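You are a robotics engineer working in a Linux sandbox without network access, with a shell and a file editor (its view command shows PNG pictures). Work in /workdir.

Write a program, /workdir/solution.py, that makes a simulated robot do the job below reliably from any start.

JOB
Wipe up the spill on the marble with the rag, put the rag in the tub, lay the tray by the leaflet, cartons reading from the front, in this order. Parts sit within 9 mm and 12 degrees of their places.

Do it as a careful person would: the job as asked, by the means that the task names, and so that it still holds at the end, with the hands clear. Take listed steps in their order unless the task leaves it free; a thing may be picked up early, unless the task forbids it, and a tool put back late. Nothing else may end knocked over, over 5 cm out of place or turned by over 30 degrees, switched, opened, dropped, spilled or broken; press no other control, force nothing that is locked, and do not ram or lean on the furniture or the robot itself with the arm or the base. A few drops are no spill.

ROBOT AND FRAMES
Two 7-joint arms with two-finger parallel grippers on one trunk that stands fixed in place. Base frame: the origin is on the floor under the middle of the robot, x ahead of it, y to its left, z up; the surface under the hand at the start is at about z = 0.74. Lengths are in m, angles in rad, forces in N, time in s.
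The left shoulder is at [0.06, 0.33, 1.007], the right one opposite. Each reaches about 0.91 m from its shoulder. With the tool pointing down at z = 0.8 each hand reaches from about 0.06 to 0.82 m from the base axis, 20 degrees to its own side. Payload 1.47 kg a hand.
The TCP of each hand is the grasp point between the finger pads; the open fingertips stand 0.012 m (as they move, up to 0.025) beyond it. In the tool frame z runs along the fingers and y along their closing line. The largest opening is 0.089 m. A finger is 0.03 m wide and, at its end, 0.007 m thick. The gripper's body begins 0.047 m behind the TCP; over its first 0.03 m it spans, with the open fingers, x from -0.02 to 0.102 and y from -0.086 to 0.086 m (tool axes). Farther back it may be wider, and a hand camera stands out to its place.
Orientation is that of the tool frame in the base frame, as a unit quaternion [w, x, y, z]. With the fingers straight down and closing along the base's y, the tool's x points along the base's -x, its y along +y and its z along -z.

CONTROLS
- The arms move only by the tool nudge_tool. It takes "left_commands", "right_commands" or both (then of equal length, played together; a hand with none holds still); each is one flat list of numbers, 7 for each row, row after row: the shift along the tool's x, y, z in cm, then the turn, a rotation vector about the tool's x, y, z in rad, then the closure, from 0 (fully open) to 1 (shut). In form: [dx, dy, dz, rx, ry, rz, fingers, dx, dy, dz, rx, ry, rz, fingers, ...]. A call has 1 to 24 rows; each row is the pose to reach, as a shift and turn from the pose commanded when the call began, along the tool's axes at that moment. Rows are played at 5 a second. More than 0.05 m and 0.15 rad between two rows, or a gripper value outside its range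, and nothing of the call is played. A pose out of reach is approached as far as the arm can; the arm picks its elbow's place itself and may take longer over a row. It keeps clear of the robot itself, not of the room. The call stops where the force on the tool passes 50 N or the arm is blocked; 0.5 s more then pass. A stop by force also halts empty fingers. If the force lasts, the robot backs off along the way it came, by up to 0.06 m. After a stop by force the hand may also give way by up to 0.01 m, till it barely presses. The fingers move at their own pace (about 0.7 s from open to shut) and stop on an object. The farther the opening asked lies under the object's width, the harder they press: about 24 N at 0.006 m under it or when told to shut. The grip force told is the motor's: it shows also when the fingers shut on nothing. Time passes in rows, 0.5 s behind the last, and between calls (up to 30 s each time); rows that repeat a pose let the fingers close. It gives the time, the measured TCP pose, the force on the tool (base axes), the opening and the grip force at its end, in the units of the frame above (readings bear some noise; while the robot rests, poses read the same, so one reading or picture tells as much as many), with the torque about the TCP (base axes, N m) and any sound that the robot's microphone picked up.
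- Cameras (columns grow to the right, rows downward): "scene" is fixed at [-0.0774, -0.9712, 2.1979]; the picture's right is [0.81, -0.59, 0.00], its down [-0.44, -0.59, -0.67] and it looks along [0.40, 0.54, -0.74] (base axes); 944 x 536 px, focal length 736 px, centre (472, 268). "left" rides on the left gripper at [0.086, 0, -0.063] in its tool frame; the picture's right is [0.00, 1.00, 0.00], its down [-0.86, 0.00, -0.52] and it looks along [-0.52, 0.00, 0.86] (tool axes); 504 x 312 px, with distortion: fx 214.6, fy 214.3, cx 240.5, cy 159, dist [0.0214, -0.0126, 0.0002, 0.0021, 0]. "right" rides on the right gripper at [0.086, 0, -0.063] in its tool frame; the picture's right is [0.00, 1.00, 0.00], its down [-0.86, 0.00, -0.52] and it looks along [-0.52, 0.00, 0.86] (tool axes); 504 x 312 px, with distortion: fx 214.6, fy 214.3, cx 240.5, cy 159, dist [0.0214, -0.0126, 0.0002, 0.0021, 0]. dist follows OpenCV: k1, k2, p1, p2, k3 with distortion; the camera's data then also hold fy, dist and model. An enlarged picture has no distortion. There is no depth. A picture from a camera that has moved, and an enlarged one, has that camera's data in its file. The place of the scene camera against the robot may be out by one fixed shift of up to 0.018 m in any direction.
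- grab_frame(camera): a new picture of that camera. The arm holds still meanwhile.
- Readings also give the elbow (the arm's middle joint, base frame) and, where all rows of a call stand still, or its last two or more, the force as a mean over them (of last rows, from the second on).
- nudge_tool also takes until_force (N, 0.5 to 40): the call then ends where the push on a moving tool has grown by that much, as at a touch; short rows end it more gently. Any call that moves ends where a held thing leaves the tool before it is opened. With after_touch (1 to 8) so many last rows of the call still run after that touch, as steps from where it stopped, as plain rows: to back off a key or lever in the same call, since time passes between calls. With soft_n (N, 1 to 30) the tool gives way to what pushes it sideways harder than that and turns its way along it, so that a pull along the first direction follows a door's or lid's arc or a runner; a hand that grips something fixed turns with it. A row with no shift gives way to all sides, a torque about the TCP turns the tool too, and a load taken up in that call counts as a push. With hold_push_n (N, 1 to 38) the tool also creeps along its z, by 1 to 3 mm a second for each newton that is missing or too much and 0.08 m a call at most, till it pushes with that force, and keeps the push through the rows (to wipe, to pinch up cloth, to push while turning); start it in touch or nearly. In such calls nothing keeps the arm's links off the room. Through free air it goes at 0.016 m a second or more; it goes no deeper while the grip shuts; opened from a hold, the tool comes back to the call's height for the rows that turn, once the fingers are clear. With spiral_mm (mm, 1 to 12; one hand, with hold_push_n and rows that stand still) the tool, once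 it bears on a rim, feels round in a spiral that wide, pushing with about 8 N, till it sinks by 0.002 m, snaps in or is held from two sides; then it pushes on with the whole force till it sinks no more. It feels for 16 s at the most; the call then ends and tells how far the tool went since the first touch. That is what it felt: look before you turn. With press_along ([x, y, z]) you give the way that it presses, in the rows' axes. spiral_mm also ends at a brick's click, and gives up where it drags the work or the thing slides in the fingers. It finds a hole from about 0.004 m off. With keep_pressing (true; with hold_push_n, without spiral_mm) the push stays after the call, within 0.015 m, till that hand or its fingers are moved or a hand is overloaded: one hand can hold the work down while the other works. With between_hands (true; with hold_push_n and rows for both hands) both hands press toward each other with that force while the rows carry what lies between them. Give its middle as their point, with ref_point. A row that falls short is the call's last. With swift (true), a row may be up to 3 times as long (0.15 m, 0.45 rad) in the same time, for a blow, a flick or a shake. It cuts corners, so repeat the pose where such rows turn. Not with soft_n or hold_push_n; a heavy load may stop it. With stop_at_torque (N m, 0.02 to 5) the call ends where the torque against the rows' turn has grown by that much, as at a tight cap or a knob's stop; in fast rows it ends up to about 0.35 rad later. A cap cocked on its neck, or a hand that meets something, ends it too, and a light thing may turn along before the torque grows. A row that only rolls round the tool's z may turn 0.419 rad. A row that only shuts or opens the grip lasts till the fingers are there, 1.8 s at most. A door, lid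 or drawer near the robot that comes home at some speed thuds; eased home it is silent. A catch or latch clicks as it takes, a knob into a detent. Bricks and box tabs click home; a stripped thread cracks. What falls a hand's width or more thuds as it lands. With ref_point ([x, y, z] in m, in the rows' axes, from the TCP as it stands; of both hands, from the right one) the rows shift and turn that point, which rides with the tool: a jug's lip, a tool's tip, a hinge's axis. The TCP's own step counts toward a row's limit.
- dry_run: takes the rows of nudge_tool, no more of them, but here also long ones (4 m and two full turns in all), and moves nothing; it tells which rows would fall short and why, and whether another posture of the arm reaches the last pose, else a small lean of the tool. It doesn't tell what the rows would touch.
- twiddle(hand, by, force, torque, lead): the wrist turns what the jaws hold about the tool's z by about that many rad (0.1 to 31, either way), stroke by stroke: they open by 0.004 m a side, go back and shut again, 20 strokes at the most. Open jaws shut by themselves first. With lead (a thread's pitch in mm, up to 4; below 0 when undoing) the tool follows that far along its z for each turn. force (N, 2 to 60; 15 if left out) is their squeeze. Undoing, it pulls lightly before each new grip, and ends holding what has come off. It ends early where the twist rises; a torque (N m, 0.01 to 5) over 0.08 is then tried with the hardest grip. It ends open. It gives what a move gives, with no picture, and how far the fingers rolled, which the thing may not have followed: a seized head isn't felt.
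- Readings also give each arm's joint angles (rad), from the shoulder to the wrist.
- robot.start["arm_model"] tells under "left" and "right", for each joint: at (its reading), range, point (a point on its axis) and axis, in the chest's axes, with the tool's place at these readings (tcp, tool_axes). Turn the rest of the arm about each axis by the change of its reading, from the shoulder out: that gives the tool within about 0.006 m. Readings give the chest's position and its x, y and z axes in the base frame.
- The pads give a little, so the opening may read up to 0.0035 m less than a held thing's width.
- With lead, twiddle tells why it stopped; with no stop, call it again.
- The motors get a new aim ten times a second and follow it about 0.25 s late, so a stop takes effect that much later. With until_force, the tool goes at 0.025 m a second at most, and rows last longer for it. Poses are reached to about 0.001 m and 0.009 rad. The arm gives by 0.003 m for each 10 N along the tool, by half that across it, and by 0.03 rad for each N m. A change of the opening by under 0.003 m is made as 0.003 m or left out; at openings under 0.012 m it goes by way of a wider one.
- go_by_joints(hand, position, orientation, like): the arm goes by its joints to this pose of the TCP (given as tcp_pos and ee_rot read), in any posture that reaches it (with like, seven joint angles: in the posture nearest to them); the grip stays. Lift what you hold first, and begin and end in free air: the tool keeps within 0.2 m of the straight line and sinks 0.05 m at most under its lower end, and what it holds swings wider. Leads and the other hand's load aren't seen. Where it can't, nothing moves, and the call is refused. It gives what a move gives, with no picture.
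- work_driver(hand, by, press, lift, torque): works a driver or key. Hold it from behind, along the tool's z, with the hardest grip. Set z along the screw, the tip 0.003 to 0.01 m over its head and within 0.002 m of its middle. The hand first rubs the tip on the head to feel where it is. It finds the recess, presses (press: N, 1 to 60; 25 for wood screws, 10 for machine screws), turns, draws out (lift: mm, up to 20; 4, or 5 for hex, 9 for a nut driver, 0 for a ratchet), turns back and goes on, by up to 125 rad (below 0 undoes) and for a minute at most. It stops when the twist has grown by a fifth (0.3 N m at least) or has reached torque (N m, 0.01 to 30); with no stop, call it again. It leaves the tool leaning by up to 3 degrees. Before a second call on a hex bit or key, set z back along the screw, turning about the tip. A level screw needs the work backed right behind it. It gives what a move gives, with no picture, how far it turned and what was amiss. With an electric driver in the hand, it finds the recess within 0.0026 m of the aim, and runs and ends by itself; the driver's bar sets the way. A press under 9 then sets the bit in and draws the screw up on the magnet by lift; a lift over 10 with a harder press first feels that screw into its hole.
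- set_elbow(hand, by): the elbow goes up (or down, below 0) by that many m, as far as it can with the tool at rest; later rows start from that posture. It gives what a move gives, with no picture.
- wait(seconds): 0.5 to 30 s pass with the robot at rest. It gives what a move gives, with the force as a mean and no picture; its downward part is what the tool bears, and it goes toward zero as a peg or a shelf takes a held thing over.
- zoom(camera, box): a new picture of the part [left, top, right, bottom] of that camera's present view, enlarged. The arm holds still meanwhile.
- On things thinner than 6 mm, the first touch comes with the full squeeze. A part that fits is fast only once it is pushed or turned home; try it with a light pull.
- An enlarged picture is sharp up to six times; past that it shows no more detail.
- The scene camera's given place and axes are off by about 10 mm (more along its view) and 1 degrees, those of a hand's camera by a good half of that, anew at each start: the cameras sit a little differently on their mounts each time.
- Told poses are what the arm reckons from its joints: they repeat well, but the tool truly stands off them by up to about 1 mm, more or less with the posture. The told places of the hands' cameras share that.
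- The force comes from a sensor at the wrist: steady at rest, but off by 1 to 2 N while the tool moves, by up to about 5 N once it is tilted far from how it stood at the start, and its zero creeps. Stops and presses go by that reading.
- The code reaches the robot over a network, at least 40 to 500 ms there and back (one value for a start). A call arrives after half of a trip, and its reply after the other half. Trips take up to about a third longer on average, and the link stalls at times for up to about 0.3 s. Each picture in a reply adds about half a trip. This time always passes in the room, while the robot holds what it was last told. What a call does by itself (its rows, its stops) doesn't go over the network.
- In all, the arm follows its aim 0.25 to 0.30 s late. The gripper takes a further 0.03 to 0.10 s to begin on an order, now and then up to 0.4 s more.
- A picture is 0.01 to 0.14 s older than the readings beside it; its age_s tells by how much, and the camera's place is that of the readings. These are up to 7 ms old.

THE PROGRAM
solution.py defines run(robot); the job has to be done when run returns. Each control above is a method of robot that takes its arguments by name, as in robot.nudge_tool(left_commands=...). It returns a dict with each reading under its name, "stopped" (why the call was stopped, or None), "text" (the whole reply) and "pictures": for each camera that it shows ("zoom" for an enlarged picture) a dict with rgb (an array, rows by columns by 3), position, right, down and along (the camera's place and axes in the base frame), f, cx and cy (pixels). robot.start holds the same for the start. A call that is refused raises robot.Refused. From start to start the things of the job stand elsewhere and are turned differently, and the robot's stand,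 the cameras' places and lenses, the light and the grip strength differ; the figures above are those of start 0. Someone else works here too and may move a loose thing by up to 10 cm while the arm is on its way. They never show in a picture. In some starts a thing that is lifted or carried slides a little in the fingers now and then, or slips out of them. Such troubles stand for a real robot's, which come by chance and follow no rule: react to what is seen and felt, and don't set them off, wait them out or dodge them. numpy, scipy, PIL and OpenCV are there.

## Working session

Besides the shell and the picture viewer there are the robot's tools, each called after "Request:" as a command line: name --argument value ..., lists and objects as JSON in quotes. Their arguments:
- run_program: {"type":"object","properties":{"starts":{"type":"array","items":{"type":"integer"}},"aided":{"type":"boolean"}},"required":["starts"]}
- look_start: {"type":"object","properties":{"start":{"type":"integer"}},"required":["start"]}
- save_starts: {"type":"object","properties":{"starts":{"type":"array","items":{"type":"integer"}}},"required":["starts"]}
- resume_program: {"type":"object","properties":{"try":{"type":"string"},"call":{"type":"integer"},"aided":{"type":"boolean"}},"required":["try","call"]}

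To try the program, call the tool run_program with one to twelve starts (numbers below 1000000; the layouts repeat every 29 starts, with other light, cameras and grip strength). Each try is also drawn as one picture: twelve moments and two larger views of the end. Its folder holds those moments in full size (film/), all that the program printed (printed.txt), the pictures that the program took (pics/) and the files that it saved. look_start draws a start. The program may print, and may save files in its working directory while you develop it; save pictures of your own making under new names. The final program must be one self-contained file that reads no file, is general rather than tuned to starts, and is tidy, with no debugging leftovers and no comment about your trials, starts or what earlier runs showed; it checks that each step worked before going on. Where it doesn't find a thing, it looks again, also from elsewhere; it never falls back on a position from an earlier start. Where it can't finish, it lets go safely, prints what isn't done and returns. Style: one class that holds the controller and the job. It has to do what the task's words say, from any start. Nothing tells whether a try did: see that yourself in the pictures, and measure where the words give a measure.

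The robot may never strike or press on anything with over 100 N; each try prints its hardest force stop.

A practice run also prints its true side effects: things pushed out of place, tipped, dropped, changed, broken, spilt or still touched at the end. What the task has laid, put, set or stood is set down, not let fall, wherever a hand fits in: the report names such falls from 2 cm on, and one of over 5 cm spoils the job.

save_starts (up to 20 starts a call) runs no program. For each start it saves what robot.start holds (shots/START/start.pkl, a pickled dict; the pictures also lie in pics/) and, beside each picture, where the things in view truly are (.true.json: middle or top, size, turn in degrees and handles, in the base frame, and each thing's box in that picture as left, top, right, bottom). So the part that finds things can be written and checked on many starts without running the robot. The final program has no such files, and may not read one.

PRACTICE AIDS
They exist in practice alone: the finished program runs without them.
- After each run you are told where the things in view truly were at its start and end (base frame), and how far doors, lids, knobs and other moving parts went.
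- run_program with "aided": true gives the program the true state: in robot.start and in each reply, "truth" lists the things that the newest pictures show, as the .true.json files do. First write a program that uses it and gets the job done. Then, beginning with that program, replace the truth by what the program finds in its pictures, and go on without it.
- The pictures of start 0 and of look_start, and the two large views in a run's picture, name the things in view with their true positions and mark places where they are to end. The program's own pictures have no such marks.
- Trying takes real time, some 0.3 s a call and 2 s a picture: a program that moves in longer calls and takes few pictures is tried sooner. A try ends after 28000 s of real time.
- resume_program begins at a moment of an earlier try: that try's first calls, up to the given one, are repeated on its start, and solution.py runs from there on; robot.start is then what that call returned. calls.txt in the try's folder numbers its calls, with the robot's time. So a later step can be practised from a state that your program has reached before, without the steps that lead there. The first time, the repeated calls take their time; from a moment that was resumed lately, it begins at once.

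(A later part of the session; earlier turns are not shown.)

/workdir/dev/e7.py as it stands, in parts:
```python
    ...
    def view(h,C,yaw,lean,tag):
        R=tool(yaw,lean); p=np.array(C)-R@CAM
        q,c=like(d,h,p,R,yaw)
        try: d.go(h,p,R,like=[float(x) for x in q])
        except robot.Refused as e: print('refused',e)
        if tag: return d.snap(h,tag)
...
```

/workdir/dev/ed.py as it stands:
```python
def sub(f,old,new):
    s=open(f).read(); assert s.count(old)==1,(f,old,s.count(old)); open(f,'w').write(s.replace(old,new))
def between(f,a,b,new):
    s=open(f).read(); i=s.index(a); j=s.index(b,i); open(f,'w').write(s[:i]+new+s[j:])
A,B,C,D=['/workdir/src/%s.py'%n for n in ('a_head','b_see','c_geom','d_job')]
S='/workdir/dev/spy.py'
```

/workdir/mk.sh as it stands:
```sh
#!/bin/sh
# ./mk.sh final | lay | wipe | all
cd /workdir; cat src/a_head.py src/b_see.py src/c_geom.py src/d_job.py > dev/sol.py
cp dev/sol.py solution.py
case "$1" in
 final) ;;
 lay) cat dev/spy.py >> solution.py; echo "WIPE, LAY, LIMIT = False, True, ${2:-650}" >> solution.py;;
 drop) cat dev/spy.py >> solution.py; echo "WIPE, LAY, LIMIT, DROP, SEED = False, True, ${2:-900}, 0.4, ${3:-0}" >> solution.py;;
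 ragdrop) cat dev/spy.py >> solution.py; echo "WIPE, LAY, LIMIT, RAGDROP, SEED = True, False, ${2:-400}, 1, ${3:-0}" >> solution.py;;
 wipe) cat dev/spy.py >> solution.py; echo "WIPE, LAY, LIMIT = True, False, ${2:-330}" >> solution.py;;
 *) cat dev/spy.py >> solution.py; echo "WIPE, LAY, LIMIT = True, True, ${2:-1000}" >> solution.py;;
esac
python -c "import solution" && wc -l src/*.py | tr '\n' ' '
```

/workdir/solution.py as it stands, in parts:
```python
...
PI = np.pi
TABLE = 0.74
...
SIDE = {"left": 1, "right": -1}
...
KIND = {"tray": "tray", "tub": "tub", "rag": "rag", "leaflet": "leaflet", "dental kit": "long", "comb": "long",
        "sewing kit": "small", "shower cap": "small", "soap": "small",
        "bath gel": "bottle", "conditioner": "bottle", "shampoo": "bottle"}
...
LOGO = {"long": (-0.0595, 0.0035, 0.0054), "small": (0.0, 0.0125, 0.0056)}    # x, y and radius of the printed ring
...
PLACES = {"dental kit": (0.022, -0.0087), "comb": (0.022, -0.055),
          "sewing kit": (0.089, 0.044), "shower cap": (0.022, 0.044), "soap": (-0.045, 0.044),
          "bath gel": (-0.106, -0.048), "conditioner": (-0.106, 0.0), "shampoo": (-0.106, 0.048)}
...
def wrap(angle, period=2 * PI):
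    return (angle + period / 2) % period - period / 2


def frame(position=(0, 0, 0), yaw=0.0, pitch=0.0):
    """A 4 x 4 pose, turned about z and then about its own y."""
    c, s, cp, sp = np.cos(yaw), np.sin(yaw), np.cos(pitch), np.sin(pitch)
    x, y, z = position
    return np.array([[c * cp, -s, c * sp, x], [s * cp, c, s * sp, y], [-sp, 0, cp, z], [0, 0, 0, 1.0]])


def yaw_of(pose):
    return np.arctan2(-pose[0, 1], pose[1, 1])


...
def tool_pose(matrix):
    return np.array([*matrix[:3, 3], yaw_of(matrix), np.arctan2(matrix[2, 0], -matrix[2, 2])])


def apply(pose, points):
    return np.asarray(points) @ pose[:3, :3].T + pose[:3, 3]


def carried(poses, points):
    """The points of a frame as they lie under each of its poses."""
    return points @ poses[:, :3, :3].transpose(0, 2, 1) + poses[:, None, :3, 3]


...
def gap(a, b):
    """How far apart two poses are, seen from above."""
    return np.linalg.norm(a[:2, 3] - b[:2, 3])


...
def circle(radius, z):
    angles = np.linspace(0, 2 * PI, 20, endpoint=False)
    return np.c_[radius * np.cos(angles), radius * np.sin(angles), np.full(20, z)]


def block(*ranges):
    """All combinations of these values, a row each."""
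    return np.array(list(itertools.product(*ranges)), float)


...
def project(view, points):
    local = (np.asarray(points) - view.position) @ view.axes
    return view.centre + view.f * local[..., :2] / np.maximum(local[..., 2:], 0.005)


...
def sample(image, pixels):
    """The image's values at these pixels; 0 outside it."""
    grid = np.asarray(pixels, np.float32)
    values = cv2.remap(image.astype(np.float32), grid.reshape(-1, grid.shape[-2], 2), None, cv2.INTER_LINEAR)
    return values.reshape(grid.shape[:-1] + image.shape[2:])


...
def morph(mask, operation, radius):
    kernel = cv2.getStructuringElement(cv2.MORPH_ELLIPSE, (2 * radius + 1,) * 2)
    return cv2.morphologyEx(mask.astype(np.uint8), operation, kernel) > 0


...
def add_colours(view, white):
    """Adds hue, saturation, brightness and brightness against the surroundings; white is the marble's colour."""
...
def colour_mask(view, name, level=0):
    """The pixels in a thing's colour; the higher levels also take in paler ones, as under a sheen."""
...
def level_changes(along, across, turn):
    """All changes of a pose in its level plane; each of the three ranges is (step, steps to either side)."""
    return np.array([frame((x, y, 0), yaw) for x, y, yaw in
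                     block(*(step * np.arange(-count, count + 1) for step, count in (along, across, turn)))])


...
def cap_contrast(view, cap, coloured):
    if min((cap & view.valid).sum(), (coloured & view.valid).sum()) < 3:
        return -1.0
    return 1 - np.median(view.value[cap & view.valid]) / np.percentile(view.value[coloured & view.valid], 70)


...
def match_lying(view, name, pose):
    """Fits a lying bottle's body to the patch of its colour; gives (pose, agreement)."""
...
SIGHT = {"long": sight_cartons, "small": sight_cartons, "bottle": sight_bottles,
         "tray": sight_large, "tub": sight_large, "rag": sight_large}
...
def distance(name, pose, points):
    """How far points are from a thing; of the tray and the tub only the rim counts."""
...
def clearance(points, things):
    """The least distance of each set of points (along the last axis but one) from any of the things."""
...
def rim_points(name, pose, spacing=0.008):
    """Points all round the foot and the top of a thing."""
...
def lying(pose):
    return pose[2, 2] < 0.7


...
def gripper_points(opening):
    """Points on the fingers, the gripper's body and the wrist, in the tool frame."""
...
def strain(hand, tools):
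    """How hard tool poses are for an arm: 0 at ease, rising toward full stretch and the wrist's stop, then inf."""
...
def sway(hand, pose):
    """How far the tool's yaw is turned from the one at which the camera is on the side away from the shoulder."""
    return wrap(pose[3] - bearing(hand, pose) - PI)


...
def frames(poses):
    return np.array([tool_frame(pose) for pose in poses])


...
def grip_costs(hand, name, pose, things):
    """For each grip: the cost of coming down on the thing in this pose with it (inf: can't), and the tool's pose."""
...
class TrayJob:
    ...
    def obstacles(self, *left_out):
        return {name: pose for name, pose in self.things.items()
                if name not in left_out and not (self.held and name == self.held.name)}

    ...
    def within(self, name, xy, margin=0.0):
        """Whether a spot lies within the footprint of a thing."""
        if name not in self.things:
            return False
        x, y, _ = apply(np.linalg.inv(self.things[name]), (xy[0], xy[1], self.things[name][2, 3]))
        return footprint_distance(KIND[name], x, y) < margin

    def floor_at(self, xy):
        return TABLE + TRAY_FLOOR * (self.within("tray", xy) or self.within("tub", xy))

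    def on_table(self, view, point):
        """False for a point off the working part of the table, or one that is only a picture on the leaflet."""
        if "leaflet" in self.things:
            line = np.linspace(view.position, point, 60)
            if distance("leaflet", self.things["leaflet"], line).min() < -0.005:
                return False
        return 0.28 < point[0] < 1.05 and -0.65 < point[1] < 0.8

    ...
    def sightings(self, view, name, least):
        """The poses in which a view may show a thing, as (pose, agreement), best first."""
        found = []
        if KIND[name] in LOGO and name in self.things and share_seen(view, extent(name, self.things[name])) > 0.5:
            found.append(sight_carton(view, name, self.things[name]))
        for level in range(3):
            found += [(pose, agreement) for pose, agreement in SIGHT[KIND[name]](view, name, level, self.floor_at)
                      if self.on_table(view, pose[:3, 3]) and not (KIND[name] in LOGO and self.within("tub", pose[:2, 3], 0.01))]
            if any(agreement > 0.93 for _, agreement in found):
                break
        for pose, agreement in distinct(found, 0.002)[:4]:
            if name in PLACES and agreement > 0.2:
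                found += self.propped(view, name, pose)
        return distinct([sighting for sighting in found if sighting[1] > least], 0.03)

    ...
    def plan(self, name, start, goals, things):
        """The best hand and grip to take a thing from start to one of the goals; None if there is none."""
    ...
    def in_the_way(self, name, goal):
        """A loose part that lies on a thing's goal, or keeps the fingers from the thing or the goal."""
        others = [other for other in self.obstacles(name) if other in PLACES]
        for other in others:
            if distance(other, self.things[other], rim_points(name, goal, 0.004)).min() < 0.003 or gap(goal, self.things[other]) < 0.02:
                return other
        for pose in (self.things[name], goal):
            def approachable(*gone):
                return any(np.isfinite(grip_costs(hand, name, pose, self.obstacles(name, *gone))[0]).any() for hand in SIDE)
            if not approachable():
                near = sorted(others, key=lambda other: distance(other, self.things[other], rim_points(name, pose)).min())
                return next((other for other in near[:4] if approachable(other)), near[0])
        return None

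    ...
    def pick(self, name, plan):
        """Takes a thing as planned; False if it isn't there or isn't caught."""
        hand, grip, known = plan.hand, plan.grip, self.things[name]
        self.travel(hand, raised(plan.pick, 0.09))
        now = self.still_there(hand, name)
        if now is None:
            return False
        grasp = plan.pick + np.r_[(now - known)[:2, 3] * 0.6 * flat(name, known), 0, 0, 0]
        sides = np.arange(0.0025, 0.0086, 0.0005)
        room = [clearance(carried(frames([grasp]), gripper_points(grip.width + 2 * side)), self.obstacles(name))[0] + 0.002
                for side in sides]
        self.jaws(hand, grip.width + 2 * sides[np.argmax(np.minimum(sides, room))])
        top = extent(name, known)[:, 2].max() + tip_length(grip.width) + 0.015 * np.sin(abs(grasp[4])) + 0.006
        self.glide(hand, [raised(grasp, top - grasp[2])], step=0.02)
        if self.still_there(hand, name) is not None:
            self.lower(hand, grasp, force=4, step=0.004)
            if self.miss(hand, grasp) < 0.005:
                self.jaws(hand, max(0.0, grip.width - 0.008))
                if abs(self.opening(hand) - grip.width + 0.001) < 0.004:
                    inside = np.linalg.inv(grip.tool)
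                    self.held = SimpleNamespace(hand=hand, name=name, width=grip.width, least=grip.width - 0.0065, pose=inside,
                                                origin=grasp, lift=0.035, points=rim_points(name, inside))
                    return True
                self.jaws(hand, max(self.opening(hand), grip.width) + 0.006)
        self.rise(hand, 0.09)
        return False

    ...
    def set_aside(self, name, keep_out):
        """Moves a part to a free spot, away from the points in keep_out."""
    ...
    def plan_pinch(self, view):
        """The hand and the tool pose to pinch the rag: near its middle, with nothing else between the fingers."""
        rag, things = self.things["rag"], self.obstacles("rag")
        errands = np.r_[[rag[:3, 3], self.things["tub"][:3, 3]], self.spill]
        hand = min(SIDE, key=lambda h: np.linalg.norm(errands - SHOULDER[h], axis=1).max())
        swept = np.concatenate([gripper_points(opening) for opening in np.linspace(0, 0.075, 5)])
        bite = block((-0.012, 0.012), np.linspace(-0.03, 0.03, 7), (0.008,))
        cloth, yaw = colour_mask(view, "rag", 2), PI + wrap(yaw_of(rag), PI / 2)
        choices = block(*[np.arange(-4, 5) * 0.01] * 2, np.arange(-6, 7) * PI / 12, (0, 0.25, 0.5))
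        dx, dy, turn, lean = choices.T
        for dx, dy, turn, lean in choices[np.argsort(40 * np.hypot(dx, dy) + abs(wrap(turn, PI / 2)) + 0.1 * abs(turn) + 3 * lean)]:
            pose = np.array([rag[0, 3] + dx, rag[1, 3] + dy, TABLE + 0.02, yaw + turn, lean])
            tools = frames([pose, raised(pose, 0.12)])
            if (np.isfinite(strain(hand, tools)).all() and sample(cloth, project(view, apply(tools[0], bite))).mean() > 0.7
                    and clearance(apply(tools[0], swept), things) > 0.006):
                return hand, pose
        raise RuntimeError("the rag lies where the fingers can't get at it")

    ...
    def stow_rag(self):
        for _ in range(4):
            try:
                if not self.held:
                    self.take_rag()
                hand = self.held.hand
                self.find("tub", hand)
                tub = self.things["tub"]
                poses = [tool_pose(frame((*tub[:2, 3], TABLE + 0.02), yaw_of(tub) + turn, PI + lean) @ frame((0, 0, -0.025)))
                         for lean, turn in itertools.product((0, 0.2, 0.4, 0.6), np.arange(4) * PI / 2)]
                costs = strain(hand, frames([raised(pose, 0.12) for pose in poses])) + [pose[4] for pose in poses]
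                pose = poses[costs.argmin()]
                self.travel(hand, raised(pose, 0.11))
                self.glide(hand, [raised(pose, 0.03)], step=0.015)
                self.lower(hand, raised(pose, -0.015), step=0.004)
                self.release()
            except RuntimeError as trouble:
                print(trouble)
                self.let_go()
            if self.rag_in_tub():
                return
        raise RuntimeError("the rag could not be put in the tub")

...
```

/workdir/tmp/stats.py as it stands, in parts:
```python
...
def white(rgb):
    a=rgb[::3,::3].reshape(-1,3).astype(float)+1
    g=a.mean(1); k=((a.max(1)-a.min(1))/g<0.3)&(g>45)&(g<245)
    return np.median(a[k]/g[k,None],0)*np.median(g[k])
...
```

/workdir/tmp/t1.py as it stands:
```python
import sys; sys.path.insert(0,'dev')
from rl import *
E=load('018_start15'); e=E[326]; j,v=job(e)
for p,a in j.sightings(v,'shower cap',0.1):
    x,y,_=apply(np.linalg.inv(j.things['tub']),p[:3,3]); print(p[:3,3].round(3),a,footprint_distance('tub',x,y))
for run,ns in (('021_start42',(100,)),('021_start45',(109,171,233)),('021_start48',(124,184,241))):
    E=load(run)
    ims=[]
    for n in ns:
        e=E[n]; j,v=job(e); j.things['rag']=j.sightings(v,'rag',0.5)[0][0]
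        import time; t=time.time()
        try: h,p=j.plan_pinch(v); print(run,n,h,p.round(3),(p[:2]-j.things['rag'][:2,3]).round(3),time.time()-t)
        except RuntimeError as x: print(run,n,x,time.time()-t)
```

```bash
cd /workdir && cut -c1-200 runs/022_start69/spy.txt | sed -n '14,200p' | grep -v -e backing -e ' find '
```

```text
[15 17s r24]   locate left sewing kit at [0.734 0.352] err [0.7 0.1] -0.0 tilt 0
[16 17s r25]   locate left shower cap at [0.669 0.273] err [1.3 0.5] 0.1 tilt 0
[17 17s r26]   locate left soap at [0.671 0.442] err [0.8 0.6] -0.4 tilt 0
[18 17s r27]   locate left bath gel at [0.822 0.041] err [ 0.7 -1.2] 0.0 tilt 0
[19 17s r28]   locate left conditioner at [ 0.674 -0.22 ] err [-0.3 -2. ] 0.0 tilt 0
[20 17s r29]   locate left shampoo at [ 0.631 -0.159] err [-0.3 -0.8] 0.0 tilt 0
[21 26s r31]   swing right
[23 30s r35]   swing right
[25 33s r39]   swing right
[27 35s r41]   swing right
[29 39s r44]   swing right
[31 42s r49] camera right 5 [-0.5  2.3  3.1 -3.1 -0.   3.4] [153. 161. 164.] [np.float64(0.18), np.float64(0.22)]
[32 42s r50]   locate right tray NO
[33 42s r51]   locate right tub at [ 0.728 -0.398] err [-0.   1.5] -0.2 tilt 0
[34 42s r52]   locate right rag NO
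[34 42s r52]   locate right dental kit NO
[34 42s r52]   locate right comb NO
[39 54s r64]   locate left comb at [0.591 0.392] err [1.3 0.5] -0.0 tilt 0
[42 57s r67]   locate left dental kit at [0.473 0.361] err [1.1 0.3] -0.2 tilt 0
[46 62s r76]   locate right rag at [ 0.555 -0.351] err [-3.3  0.6] 0.0 tilt None
[49 67s r81]   locate right tray at [0.611 0.06 ] err [0.6 2.1] -0.3 tilt 0
[53 72s r87]   locate right conditioner at [ 0.673 -0.218] err [-0.7  0.4] 0.0 tilt 0
[53 72s r87] pick conditioner right [ 0.673 -0.218  0.787  3.142 -0.   ] -> [ 0.4   -0.04   0.787  3.142 -0.   ] cost 0.0
[60 82s r96]   picked True 0.0224 [0.035, 0.731, 0.187, 1.539, -0.161, 0.881, 0.269]
[65 92s r107]   touch 7.8 above aim z 0.7871 [-0.1, 0.1, 0.3]
[65 92s r107]   release conditioner [ 4.01e-01 -4.00e-02  7.87e-01  3.14e+00 -2.00e-03]
[71 99s r114]   locate right conditioner at [ 0.4   -0.039] err [-0.5  1.1] 0.0 tilt 0
[75 103s r120]   locate right shampoo at [ 0.63  -0.157] err [-0.8  1.5] 0.0 tilt 0
[75 103s r120] pick shampoo right [ 0.63  -0.157  0.787  3.142 -0.   ] -> [ 0.4    0.04   0.787  3.142 -0.   ] cost 0.0
[82 114s r128]   picked True 0.0224 [0.276, 0.637, 0.023, 1.686, -0.017, 0.819, 0.311]
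[87 123s r138]   touch 7.9 above aim z 0.7872 [0.1, 0.1, 0.0]
[87 123s r138]   release shampoo [ 0.4    0.04   0.787  3.134 -0.004]
[93 130s r146]   locate right shampoo at [0.4   0.041] err [-0.6  1.2] 0.0 tilt 0
[96 134s r149] spill 416 (array([ 0.508, -0.248,  0.74 ]), array([ 0.596, -0.148,  0.74 ]))
[99 136s r152]   locate right rag at [ 0.555 -0.351] err [-2.9  0.8] 0.0 tilt None
[99 136s r152]   pinch right [ 0.555 -0.351  0.76   3.147  0.   ] [0. 0.]
[105 144s r162]   touch 20.3 above aim z 0.7723 [-0.2, -0.1, 3.2]
[108 152s r198] rub 416 0.0179
[111 158s r227]   touch 15.4 above aim z 0.7804 [-0.1, 0.0, 2.8]
[116 180s r351] rubbed 0.0179
[116 180s r351] DROP rag 2 [ 0.414 -0.047  0.936  3.381  0.363]
[117 184s r365]   release rag [ 0.414 -0.047  0.936  3.377  0.362]
[123 190s r372]   locate right rag at [ 0.414 -0.05 ] err [-5.4 -4.7] 0.0 tilt None
[126 191s r375]   locate right rag at [ 0.414 -0.05 ] err [-5.4 -4.8] 0.0 tilt None
[126 191s r375]   pinch right [ 0.414 -0.07   0.76   5.069  0.   ] [  0. -20.]
[132 201s r393]   touch 18.8 above aim z 0.7708 [-1.0, 0.5, 2.4]
[135 210s r430] rub 416 0.0179
[139 219s r466]   touch 17.5 above aim z 0.7825 [0.4, 0.1, 2.4]
[144 242s r548] rubbed 0.0175
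[147 245s r559] spill 0 
[151 249s r573]   locate right tub at [ 0.728 -0.398] err [-0.2  1.5] -0.2 tilt 0
[154 257s r595]   touch 17.2 above aim z 0.7867 [-0.3, 0.1, 1.6]
[154 257s r595]   release rag [ 0.723 -0.398  0.787  3.14   0.198]
[160 263s r604]   locate right tub at [ 0.728 -0.399] err [-0.2  1.3] -0.1 tilt 0
[161 263s r605]   locate right rag at [ 0.745 -0.381] err [-1.7  5.6] 0.0 tilt None
```

```bash
cd /workdir; ls; ls runs | tail -30 | tr '\n' ' '
```

```text
dev
mk.sh
pics
runs
shots
solution.py
src
start0
tmp
019_start23 019_start25 020_start26 020_start27 020_start28 020_start29 020_start31 020_start32 020_start33 020_start34 020_start35 020_start36 020_start37 020_start38 021_start39 021_start40 021_start42 021_start43 021_start45 021_start46 021_start48 021_start50 022_start42 022_start44 022_start45 022_start47 022_start48 022_start53 022_start59 022_start69 
```

Request:
look_start --start 53

```text
time_s: 0.0
left_tcp_pos: [0.4484, 0.114, 1.0352]
left_ee_rot: [0.0, 0.0, 1.0, 0.0]
left_wrist_force: [0.0, 0.0, 0.0]
left_torque: [0.0, 0.0, 0.0]
left_opening: 0.0888
left_finger_force: 0.0
left_joint angles: [0.557, -0.117, -0.045, 1.972, -0.005, 1.286, -2.628]
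left_elbow: [0.077, 0.3222, 1.304]
right_tcp_pos: [0.5021, -0.2615, 1.0054]
right_ee_rot: [0.0, 0.0, 1.0, 0.0]
right_wrist_force: [0.0, 0.0, 0.0]
right_torque: [0.0, 0.0, 0.0]
right_opening: 0.0888
right_finger_force: 0.1
right_joint angles: [1.312, -0.216, -1.075, 2.033, -0.204, 1.22, -2.824]
right_elbow: [0.0947, -0.3788, 1.299]
chest position: [-0.0001, -0.0, 1.0069]
chest axes: [[1.0, 0.0004, 0.0], [-0.0004, 1.0, 0.0], [0.0, 0.0, 1.0]]
pictures: runs/023_start53/pics/000_scene.png, runs/023_start53/pics/000_right.png, runs/023_start53/pics/000_left.png
```

View /workdir/runs/023_start53/pics/000_scene.png

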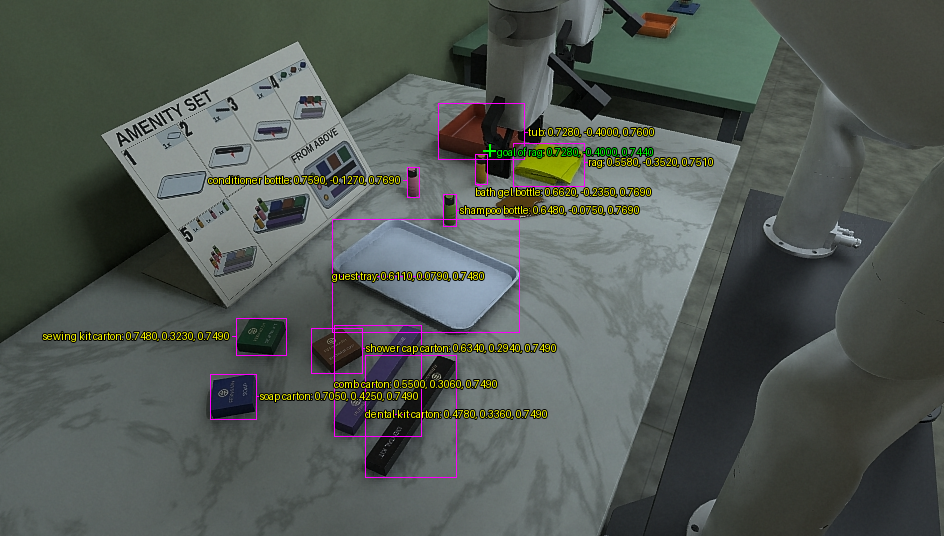

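View /workdir/runs/020_start34/film.png

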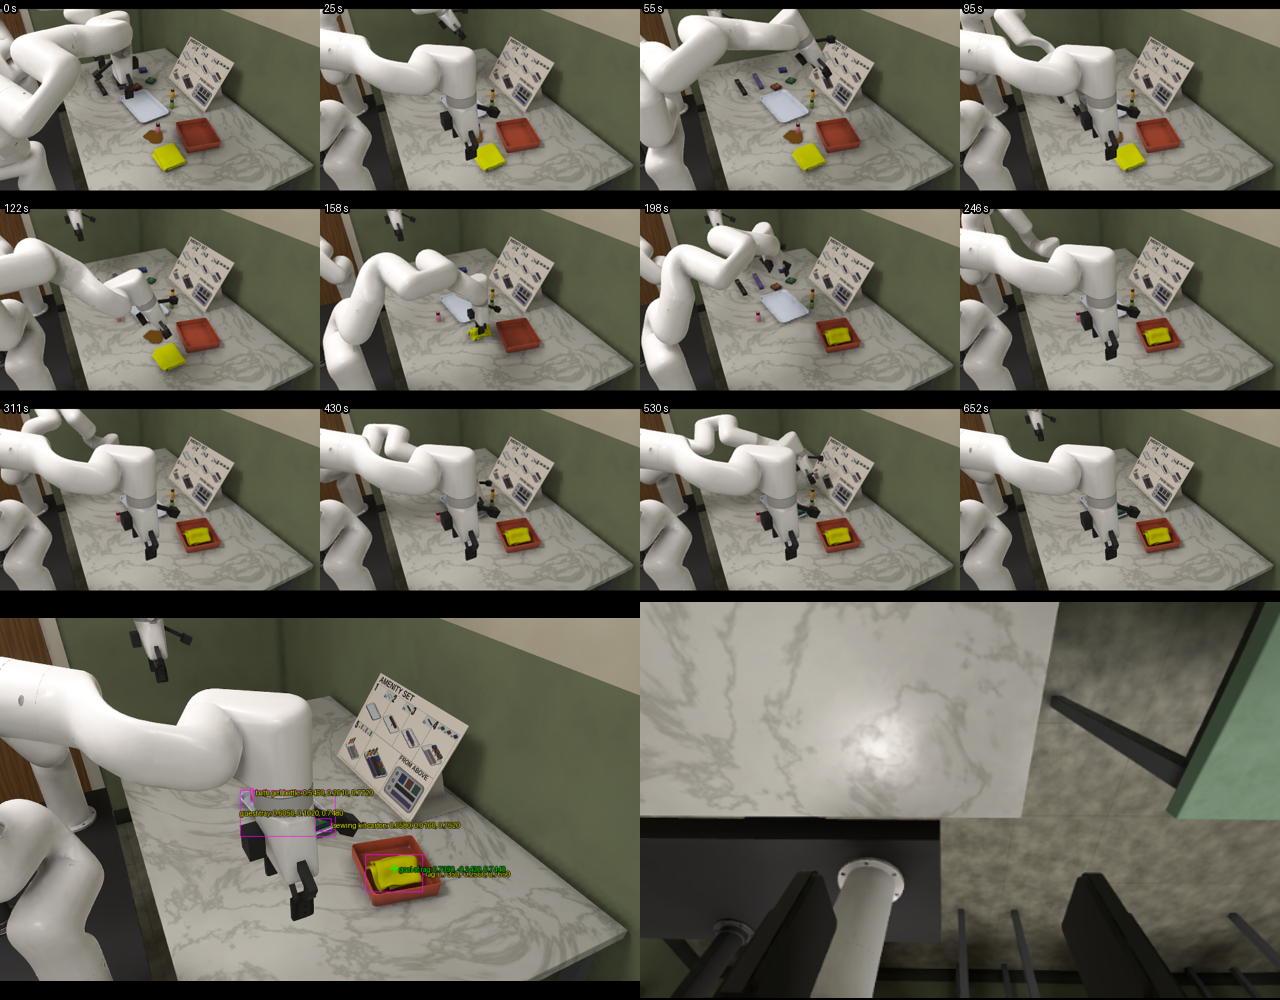

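```bash
cd /workdir && cat > tmp/e1.py <<'E'
from ed import *
sub(D,'''        dx, dy, turn, lean = choices.T
        for dx, dy, turn, lean in choices[np.argsort(40 * np.hypot(dx, dy) + abs(wrap(turn, PI / 2)) + 0.1 * abs(turn) + 3 * lean)]:
''','''        costs = 40 * np.linalg.norm(choices[:, :2], axis=1) + abs(wrap(choices[:, 2], PI / 2)) + abs(choices[:, 2:]) @ (0.1, 3)
        for dx, dy, turn, lean in choices[np.argsort(costs)]:
''')
E
PYTHONPATH=dev python tmp/e1.py; ./mk.sh final; echo; python -m pyflakes solution.py 2>&1 | head; awk 'length>125{print FILENAME":"FNR": "length}' solution.py; python - <<'E'
import ast,re
s=open('/workdir/solution.py').read(); t=ast.parse(s)
names=[n.name for n in ast.walk(t) if isinstance(n,(ast.FunctionDef,ast.ClassDef))]+[x.id for n in t.body if isinstance(n,ast.Assign) for x in n.targets if isinstance(x,ast.Name)]
print([n for n in names if len(re.findall(r'\b'+n+r'\b',s))<2])
print([l for l in s.split('\n') if re.search(r'\b(run \d|trial|tried out|earlier|debug|start \d|TODO)',l)])
E
```

```text
  242 src/a_head.py   328 src/b_see.py   249 src/c_geom.py   818 src/d_job.py  1637 total 
python3.13: No module named pyflakes
solution.py:445: 132
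solution.py:512: 128
solution.py:539: 132
solution.py:1053: 129
solution.py:1271: 136
solution.py:1312: 127
solution.py:1406: 127
solution.py:1564: 128
solution.py:1588: 126
['__init__']
[]
```

```bash
cd /workdir && awk 'length>120{print FNR": "$0}' solution.py
```

```text
196:     return SimpleNamespace(rgb=rgb, valid=valid > 0, f=f, centre=np.array([cx, cy]), position=np.array(picture["position"]),
272:                     peak = [(a - c) / (2 * (a - 2 * b + c)) for a, b, c in (score[k - 1:k + 2, m], score[k, m - 1:m + 2])]
445:           "small": [level_changes((0.0015, 5), (0.0015, 5), (0.045, 5)), level_changes((0.0007, 2), (0.0007, 2), (0.015, 3)), FINE]}
512:     return pose, min(colour[(body | top) & view.valid].mean() + 0.1, cap_contrast(view, cap, body | top) + 0.5, lid, alone, 1.0)
524:             return level @ tipped, 0.12 + 0.75 * overlap + 0.25 * on_edge - max(0.0, 0.5 - cap_contrast(view, cap, body))
539:             fits += [match_lying(view, name, frame((*middle, floor_at(middle) + 0.0115), yaw + turn, PI / 2) @ frame((0, 0, 0.007)))
552:         on, off = (sample(ink, project(view, apply(candidate, centres + circle(r, 0)))) for r in (radius, radius + 0.0022))
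560:     return (sight_carton if KIND[name] != "bottle" else match_lying if lying(pose) else match_standing)(view, name, pose)
767:         cost[[abs(option[4]) > 1.15 or (option[4] > 0.8 and abs(sway(hand, option)) < 0.5) for option in options]] = np.inf
1002:             view.valid &= ~morph(colour_mask(add_colours(view, self.white[hand]), "rag", 2), cv2.MORPH_DILATE, margin + 2)
1053:                       if self.on_table(view, pose[:3, 3]) and not (KIND[name] in LOGO and self.within("tub", pose[:2, 3], 0.01))]
1245:         costs = (np.linalg.norm(spots[:, :2] - start[:2, 3], axis=1) + np.linalg.norm(spots[:, :2] - goal[:2, 3], axis=1)
1271:             if distance(other, self.things[other], rim_points(name, goal, 0.004)).min() < 0.003 or gap(goal, self.things[other]) < 0.02:
1275:                 return any(np.isfinite(grip_costs(hand, name, pose, self.obstacles(name, *gone))[0]).any() for hand in SIDE)
1277:                 near = sorted(others, key=lambda other: distance(other, self.things[other], rim_points(name, pose)).min())
1301:         room = [clearance(carried(frames([grasp]), gripper_points(grip.width + 2 * side)), self.obstacles(name))[0] + 0.002
1312:                     self.held = SimpleNamespace(hand=hand, name=name, width=grip.width, least=grip.width - 0.0065, pose=inside,
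1348:             names = [other for other in PLACES if other != name and self.within("tray", self.things[other][:2, 3])] + names
1406:         costs = 40 * np.linalg.norm(choices[:, :2], axis=1) + abs(wrap(choices[:, 2], PI / 2)) + abs(choices[:, 2:]) @ (0.1, 3)
1410:             if (np.isfinite(strain(hand, tools)).all() and sample(cloth, project(view, apply(tools[0], bite))).mean() > 0.7
1515:                 poses = [tool_pose(frame((*tub[:2, 3], TABLE + 0.02), yaw_of(tub) + turn, PI + lean) @ frame((0, 0, -0.025)))
1554:         for (dx, dy, turn), shift_first in itertools.product(block(*[np.arange(-6, 7) * 0.015] * 2, turns), (False, True)):
1564:                 cost = 5 * len(blockers) + 20 * np.hypot(dx, dy) + abs(turn) + 60 * tight + 8 * np.hypot(*end[:2] - (0.56, 0.1))
1588:                 self.set_aside(plan.blockers[0], np.concatenate([rim_points("tray", pose, 0.04) for pose in plan.track[::3]]))
```

```bash
cd /workdir && cat > tmp/e1.py <<'E'
from ed import *
sub(A,'''    return SimpleNamespace(rgb=rgb, valid=valid > 0, f=f, centre=np.array([cx, cy]), position=np.array(picture["position"]),
                           axes=np.array([picture["right"], picture["down"], picture["along"]]).T)''',
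'''    axes = np.array([picture["right"], picture["down"], picture["along"]]).T
    return SimpleNamespace(rgb=rgb, valid=valid > 0, f=f, centre=np.array([cx, cy]),
                           position=np.array(picture["position"]), axes=axes)''')
sub(B,'''                    peak = [(a - c) / (2 * (a - 2 * b + c)) for a, b, c in (score[k - 1:k + 2, m], score[k, m - 1:m + 2])]''',
'''                    peak = [(a - c) / (2 * (a - 2 * b + c))
                            for a, b, c in (score[k - 1:k + 2, m], score[k, m - 1:m + 2])]''')
sub(B,'''(0.045, 5)), level_changes((0.0007, 2)''','''(0.045, 5)),
                    level_changes((0.0007, 2)''')
sub(B,'''    return pose, min(colour[(body | top) & view.valid].mean() + 0.1, cap_contrast(view, cap, body | top) + 0.5, lid, alone, 1.0)''',
'''    coloured = colour[(body | top) & view.valid].mean() + 0.1
    return pose, min(coloured, cap_contrast(view, cap, body | top) + 0.5, lid, alone, 1.0)''')
sub(B,'''            return level @ tipped, 0.12 + 0.75 * overlap + 0.25 * on_edge - max(0.0, 0.5 - cap_contrast(view, cap, body))''',
'''            pale_cap = max(0.0, 0.5 - cap_contrast(view, cap, body))
            return level @ tipped, 0.12 + 0.75 * overlap + 0.25 * on_edge - pale_cap''')
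sub(B,'''            fits += [match_lying(view, name, frame((*middle, floor_at(middle) + 0.0115), yaw + turn, PI / 2) @ frame((0, 0, 0.007)))
                     for turn in (0, PI)]''','''            bodies = [frame((*middle, floor_at(middle) + 0.0115), yaw + turn, PI / 2) for turn in (0, PI)]
            fits += [match_lying(view, name, body @ frame((0, 0, 0.007))) for body in bodies]''')
sub(B,'''        on, off = (sample(ink, project(view, apply(candidate, centres + circle(r, 0)))) for r in (radius, radius + 0.0022))''',
'''        on, off = (sample(ink, project(view, apply(candidate, centres + circle(r, 0))))
                   for r in (radius, radius + 0.0022))''')
sub(B,'''    return (sight_carton if KIND[name] != "bottle" else match_lying if lying(pose) else match_standing)(view, name, pose)''',
'''    fit = sight_carton if KIND[name] != "bottle" else match_lying if lying(pose) else match_standing
    return fit(view, name, pose)''')
sub(C,'''        cost[[abs(option[4]) > 1.15 or (option[4] > 0.8 and abs(sway(hand, option)) < 0.5) for option in options]] = np.inf''',
'''        awkward = [abs(option[4]) > 1.15 or (option[4] > 0.8 and abs(sway(hand, option)) < 0.5) for option in options]
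        cost[awkward] = np.inf''')
sub(D,'''            view.valid &= ~morph(colour_mask(add_colours(view, self.white[hand]), "rag", 2), cv2.MORPH_DILATE, margin + 2)''',
'''            cloth = colour_mask(add_colours(view, self.white[hand]), "rag", 2)
            view.valid &= ~morph(cloth, cv2.MORPH_DILATE, margin + 2)''')
sub(D,'''            found += [(pose, agreement) for pose, agreement in SIGHT[KIND[name]](view, name, level, self.floor_at)
                      if self.on_table(view, pose[:3, 3]) and not (KIND[name] in LOGO and self.within("tub", pose[:2, 3], 0.01))]
''','''            for pose, agreement in SIGHT[KIND[name]](view, name, level, self.floor_at):
                on_tub = KIND[name] in LOGO and self.within("tub", pose[:2, 3], 0.01)
                if self.on_table(view, pose[:3, 3]) and not on_tub:
                    found.append((pose, agreement))
''')
sub(D,'''        costs = (np.linalg.norm(spots[:, :2] - start[:2, 3], axis=1) + np.linalg.norm(spots[:, :2] - goal[:2, 3], axis=1)
                 + 2 * np.linalg.norm(spots[:, :2] - (0.45, 0.05), axis=1) - 5 * np.minimum(room, 0.06))''',
'''        apart = np.linalg.norm(spots[:, None, :2] - np.array([start[:2, 3], goal[:2, 3], (0.45, 0.05)]), axis=2)
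        costs = apart @ (1, 1, 2) - 5 * np.minimum(room, 0.06)''')
sub(D,'''        for other in others:
            if distance(other, self.things[other], rim_points(name, goal, 0.004)).min() < 0.003 or gap(goal, self.things[other]) < 0.02:
                return other
        for pose in (self.things[name], goal):
            def approachable(*gone):
                return any(np.isfinite(grip_costs(hand, name, pose, self.obstacles(name, *gone))[0]).any() for hand in SIDE)
            if not approachable():
                near = sorted(others, key=lambda other: distance(other, self.things[other], rim_points(name, pose)).min())
                return next((other for other in near[:4] if approachable(other)), near[0])
''','''
        def room(other, pose):
            return distance(other, self.things[other], rim_points(name, pose, 0.004)).min()

        def approachable(pose, *gone):
            things = self.obstacles(name, *gone)
            return any(np.isfinite(grip_costs(hand, name, pose, things)[0]).any() for hand in SIDE)

        for other in others:
            if room(other, goal) < 0.003 or gap(goal, self.things[other]) < 0.02:
                return other
        for pose in (self.things[name], goal):
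            if not approachable(pose):
                near = sorted(others, key=lambda other: room(other, pose))
                return next((other for other in near[:4] if approachable(pose, other)), near[0])
''')
sub(D,'''        sides = np.arange(0.0025, 0.0086, 0.0005)
        room = [clearance(carried(frames([grasp]), gripper_points(grip.width + 2 * side)), self.obstacles(name))[0] + 0.002
                for side in sides]''','''        sides, things = np.arange(0.0025, 0.0086, 0.0005), self.obstacles(name)
        room = [clearance(carried(frames([grasp]), gripper_points(grip.width + 2 * side)), things)[0] + 0.002
                for side in sides]''')
sub(D,'''least=grip.width - 0.0065, pose=inside,
                                                origin=grasp,''','''least=grip.width - 0.0065,
                                                pose=inside, origin=grasp,''')
sub(D,'''            names = [other for other in PLACES if other != name and self.within("tray", self.things[other][:2, 3])] + names''',
'''            laid = [other for other in PLACES if other != name and self.within("tray", self.things[other][:2, 3])]
            names = laid + names''')
sub(D,'''        costs = 40 * np.linalg.norm(choices[:, :2], axis=1) + abs(wrap(choices[:, 2], PI / 2)) + abs(choices[:, 2:]) @ (0.1, 3)''',
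'''        costs = 40 * np.hypot(*choices.T[:2]) + abs(wrap(choices[:, 2], PI / 2)) + abs(choices[:, 2:]) @ (0.1, 3)''')
sub(D,'''            if (np.isfinite(strain(hand, tools)).all() and sample(cloth, project(view, apply(tools[0], bite))).mean() > 0.7
                    and clearance(apply(tools[0], swept), things) > 0.006):''','''            on_rag = sample(cloth, project(view, apply(tools[0], bite))).mean() > 0.7
            if on_rag and np.isfinite(strain(hand, tools)).all() and clearance(apply(tools[0], swept), things) > 0.006:''')
sub(D,'''                tub = self.things["tub"]
                poses = [tool_pose(frame((*tub[:2, 3], TABLE + 0.02), yaw_of(tub) + turn, PI + lean) @ frame((0, 0, -0.025)))
''','''                middle, yaw = (*self.things["tub"][:2, 3], TABLE + 0.02), yaw_of(self.things["tub"])
                poses = [tool_pose(frame(middle, yaw + turn, PI + lean) @ frame((0, 0, -0.025)))
''')
sub(D,'''        for (dx, dy, turn), shift_first in itertools.product(block(*[np.arange(-6, 7) * 0.015] * 2, turns), (False, True)):''',
'''        for dx, dy, turn, shift_first in block(*[np.arange(-6, 7) * 0.015] * 2, turns, (False, True)):''')
sub(D,'''                cost = 5 * len(blockers) + 20 * np.hypot(dx, dy) + abs(turn) + 60 * tight + 8 * np.hypot(*end[:2] - (0.56, 0.1))
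''','''                remote = np.hypot(*end[:2] - (0.56, 0.1))
                cost = 5 * len(blockers) + 20 * np.hypot(dx, dy) + abs(turn) + 60 * tight + 8 * remote
''')
sub(D,'''                self.set_aside(plan.blockers[0], np.concatenate([rim_points("tray", pose, 0.04) for pose in plan.track[::3]]))''',
'''                swept = np.concatenate([rim_points("tray", pose, 0.04) for pose in plan.track[::3]])
                self.set_aside(plan.blockers[0], swept)''')
E
PYTHONPATH=dev python tmp/e1.py; ./mk.sh final; awk 'length>120{print FNR": "$0}' solution.py; python tmp/t1.py 2>&1 | grep -v -e Warning -e '^  '; tail -8 solution.py
```

```text
  243 src/a_head.py   334 src/b_see.py   250 src/c_geom.py   830 src/d_job.py  1657 total 021_start42 100 right [ 0.694 -0.235  0.76   4.761  0.   ] [0.   0.03] 0.23272037506103516
021_start45 109 right [ 0.728 -0.344  0.76   4.626  0.   ] [ 0.03 -0.02] 0.34802985191345215
021_start45 171 right [ 0.677 -0.299  0.76   1.539  0.   ] [-0.02  0.03] 0.23095464706420898
021_start45 233 right [ 0.668 -0.293  0.76   4.615  0.   ] [-0.03  0.03] 0.33318233489990234
021_start48 124 right [5.270e-01 1.000e-03 7.600e-01 3.367e+00 0.000e+00] [0. 0.] 0.004776716232299805
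021_start48 184 right [0.526 0.016 0.76  3.182 0.   ] [0. 0.] 0.004720926284790039
021_start48 241 right [0.534 0.014 0.76  3.395 0.   ] [0. 0.] 0.004952669143676758
            for hand in SIDE:
                self.park(hand)
        except Exception as trouble:
            print(f"the hands are not parked, because {trouble}")


def run(robot):
    TrayJob(robot).run()
```

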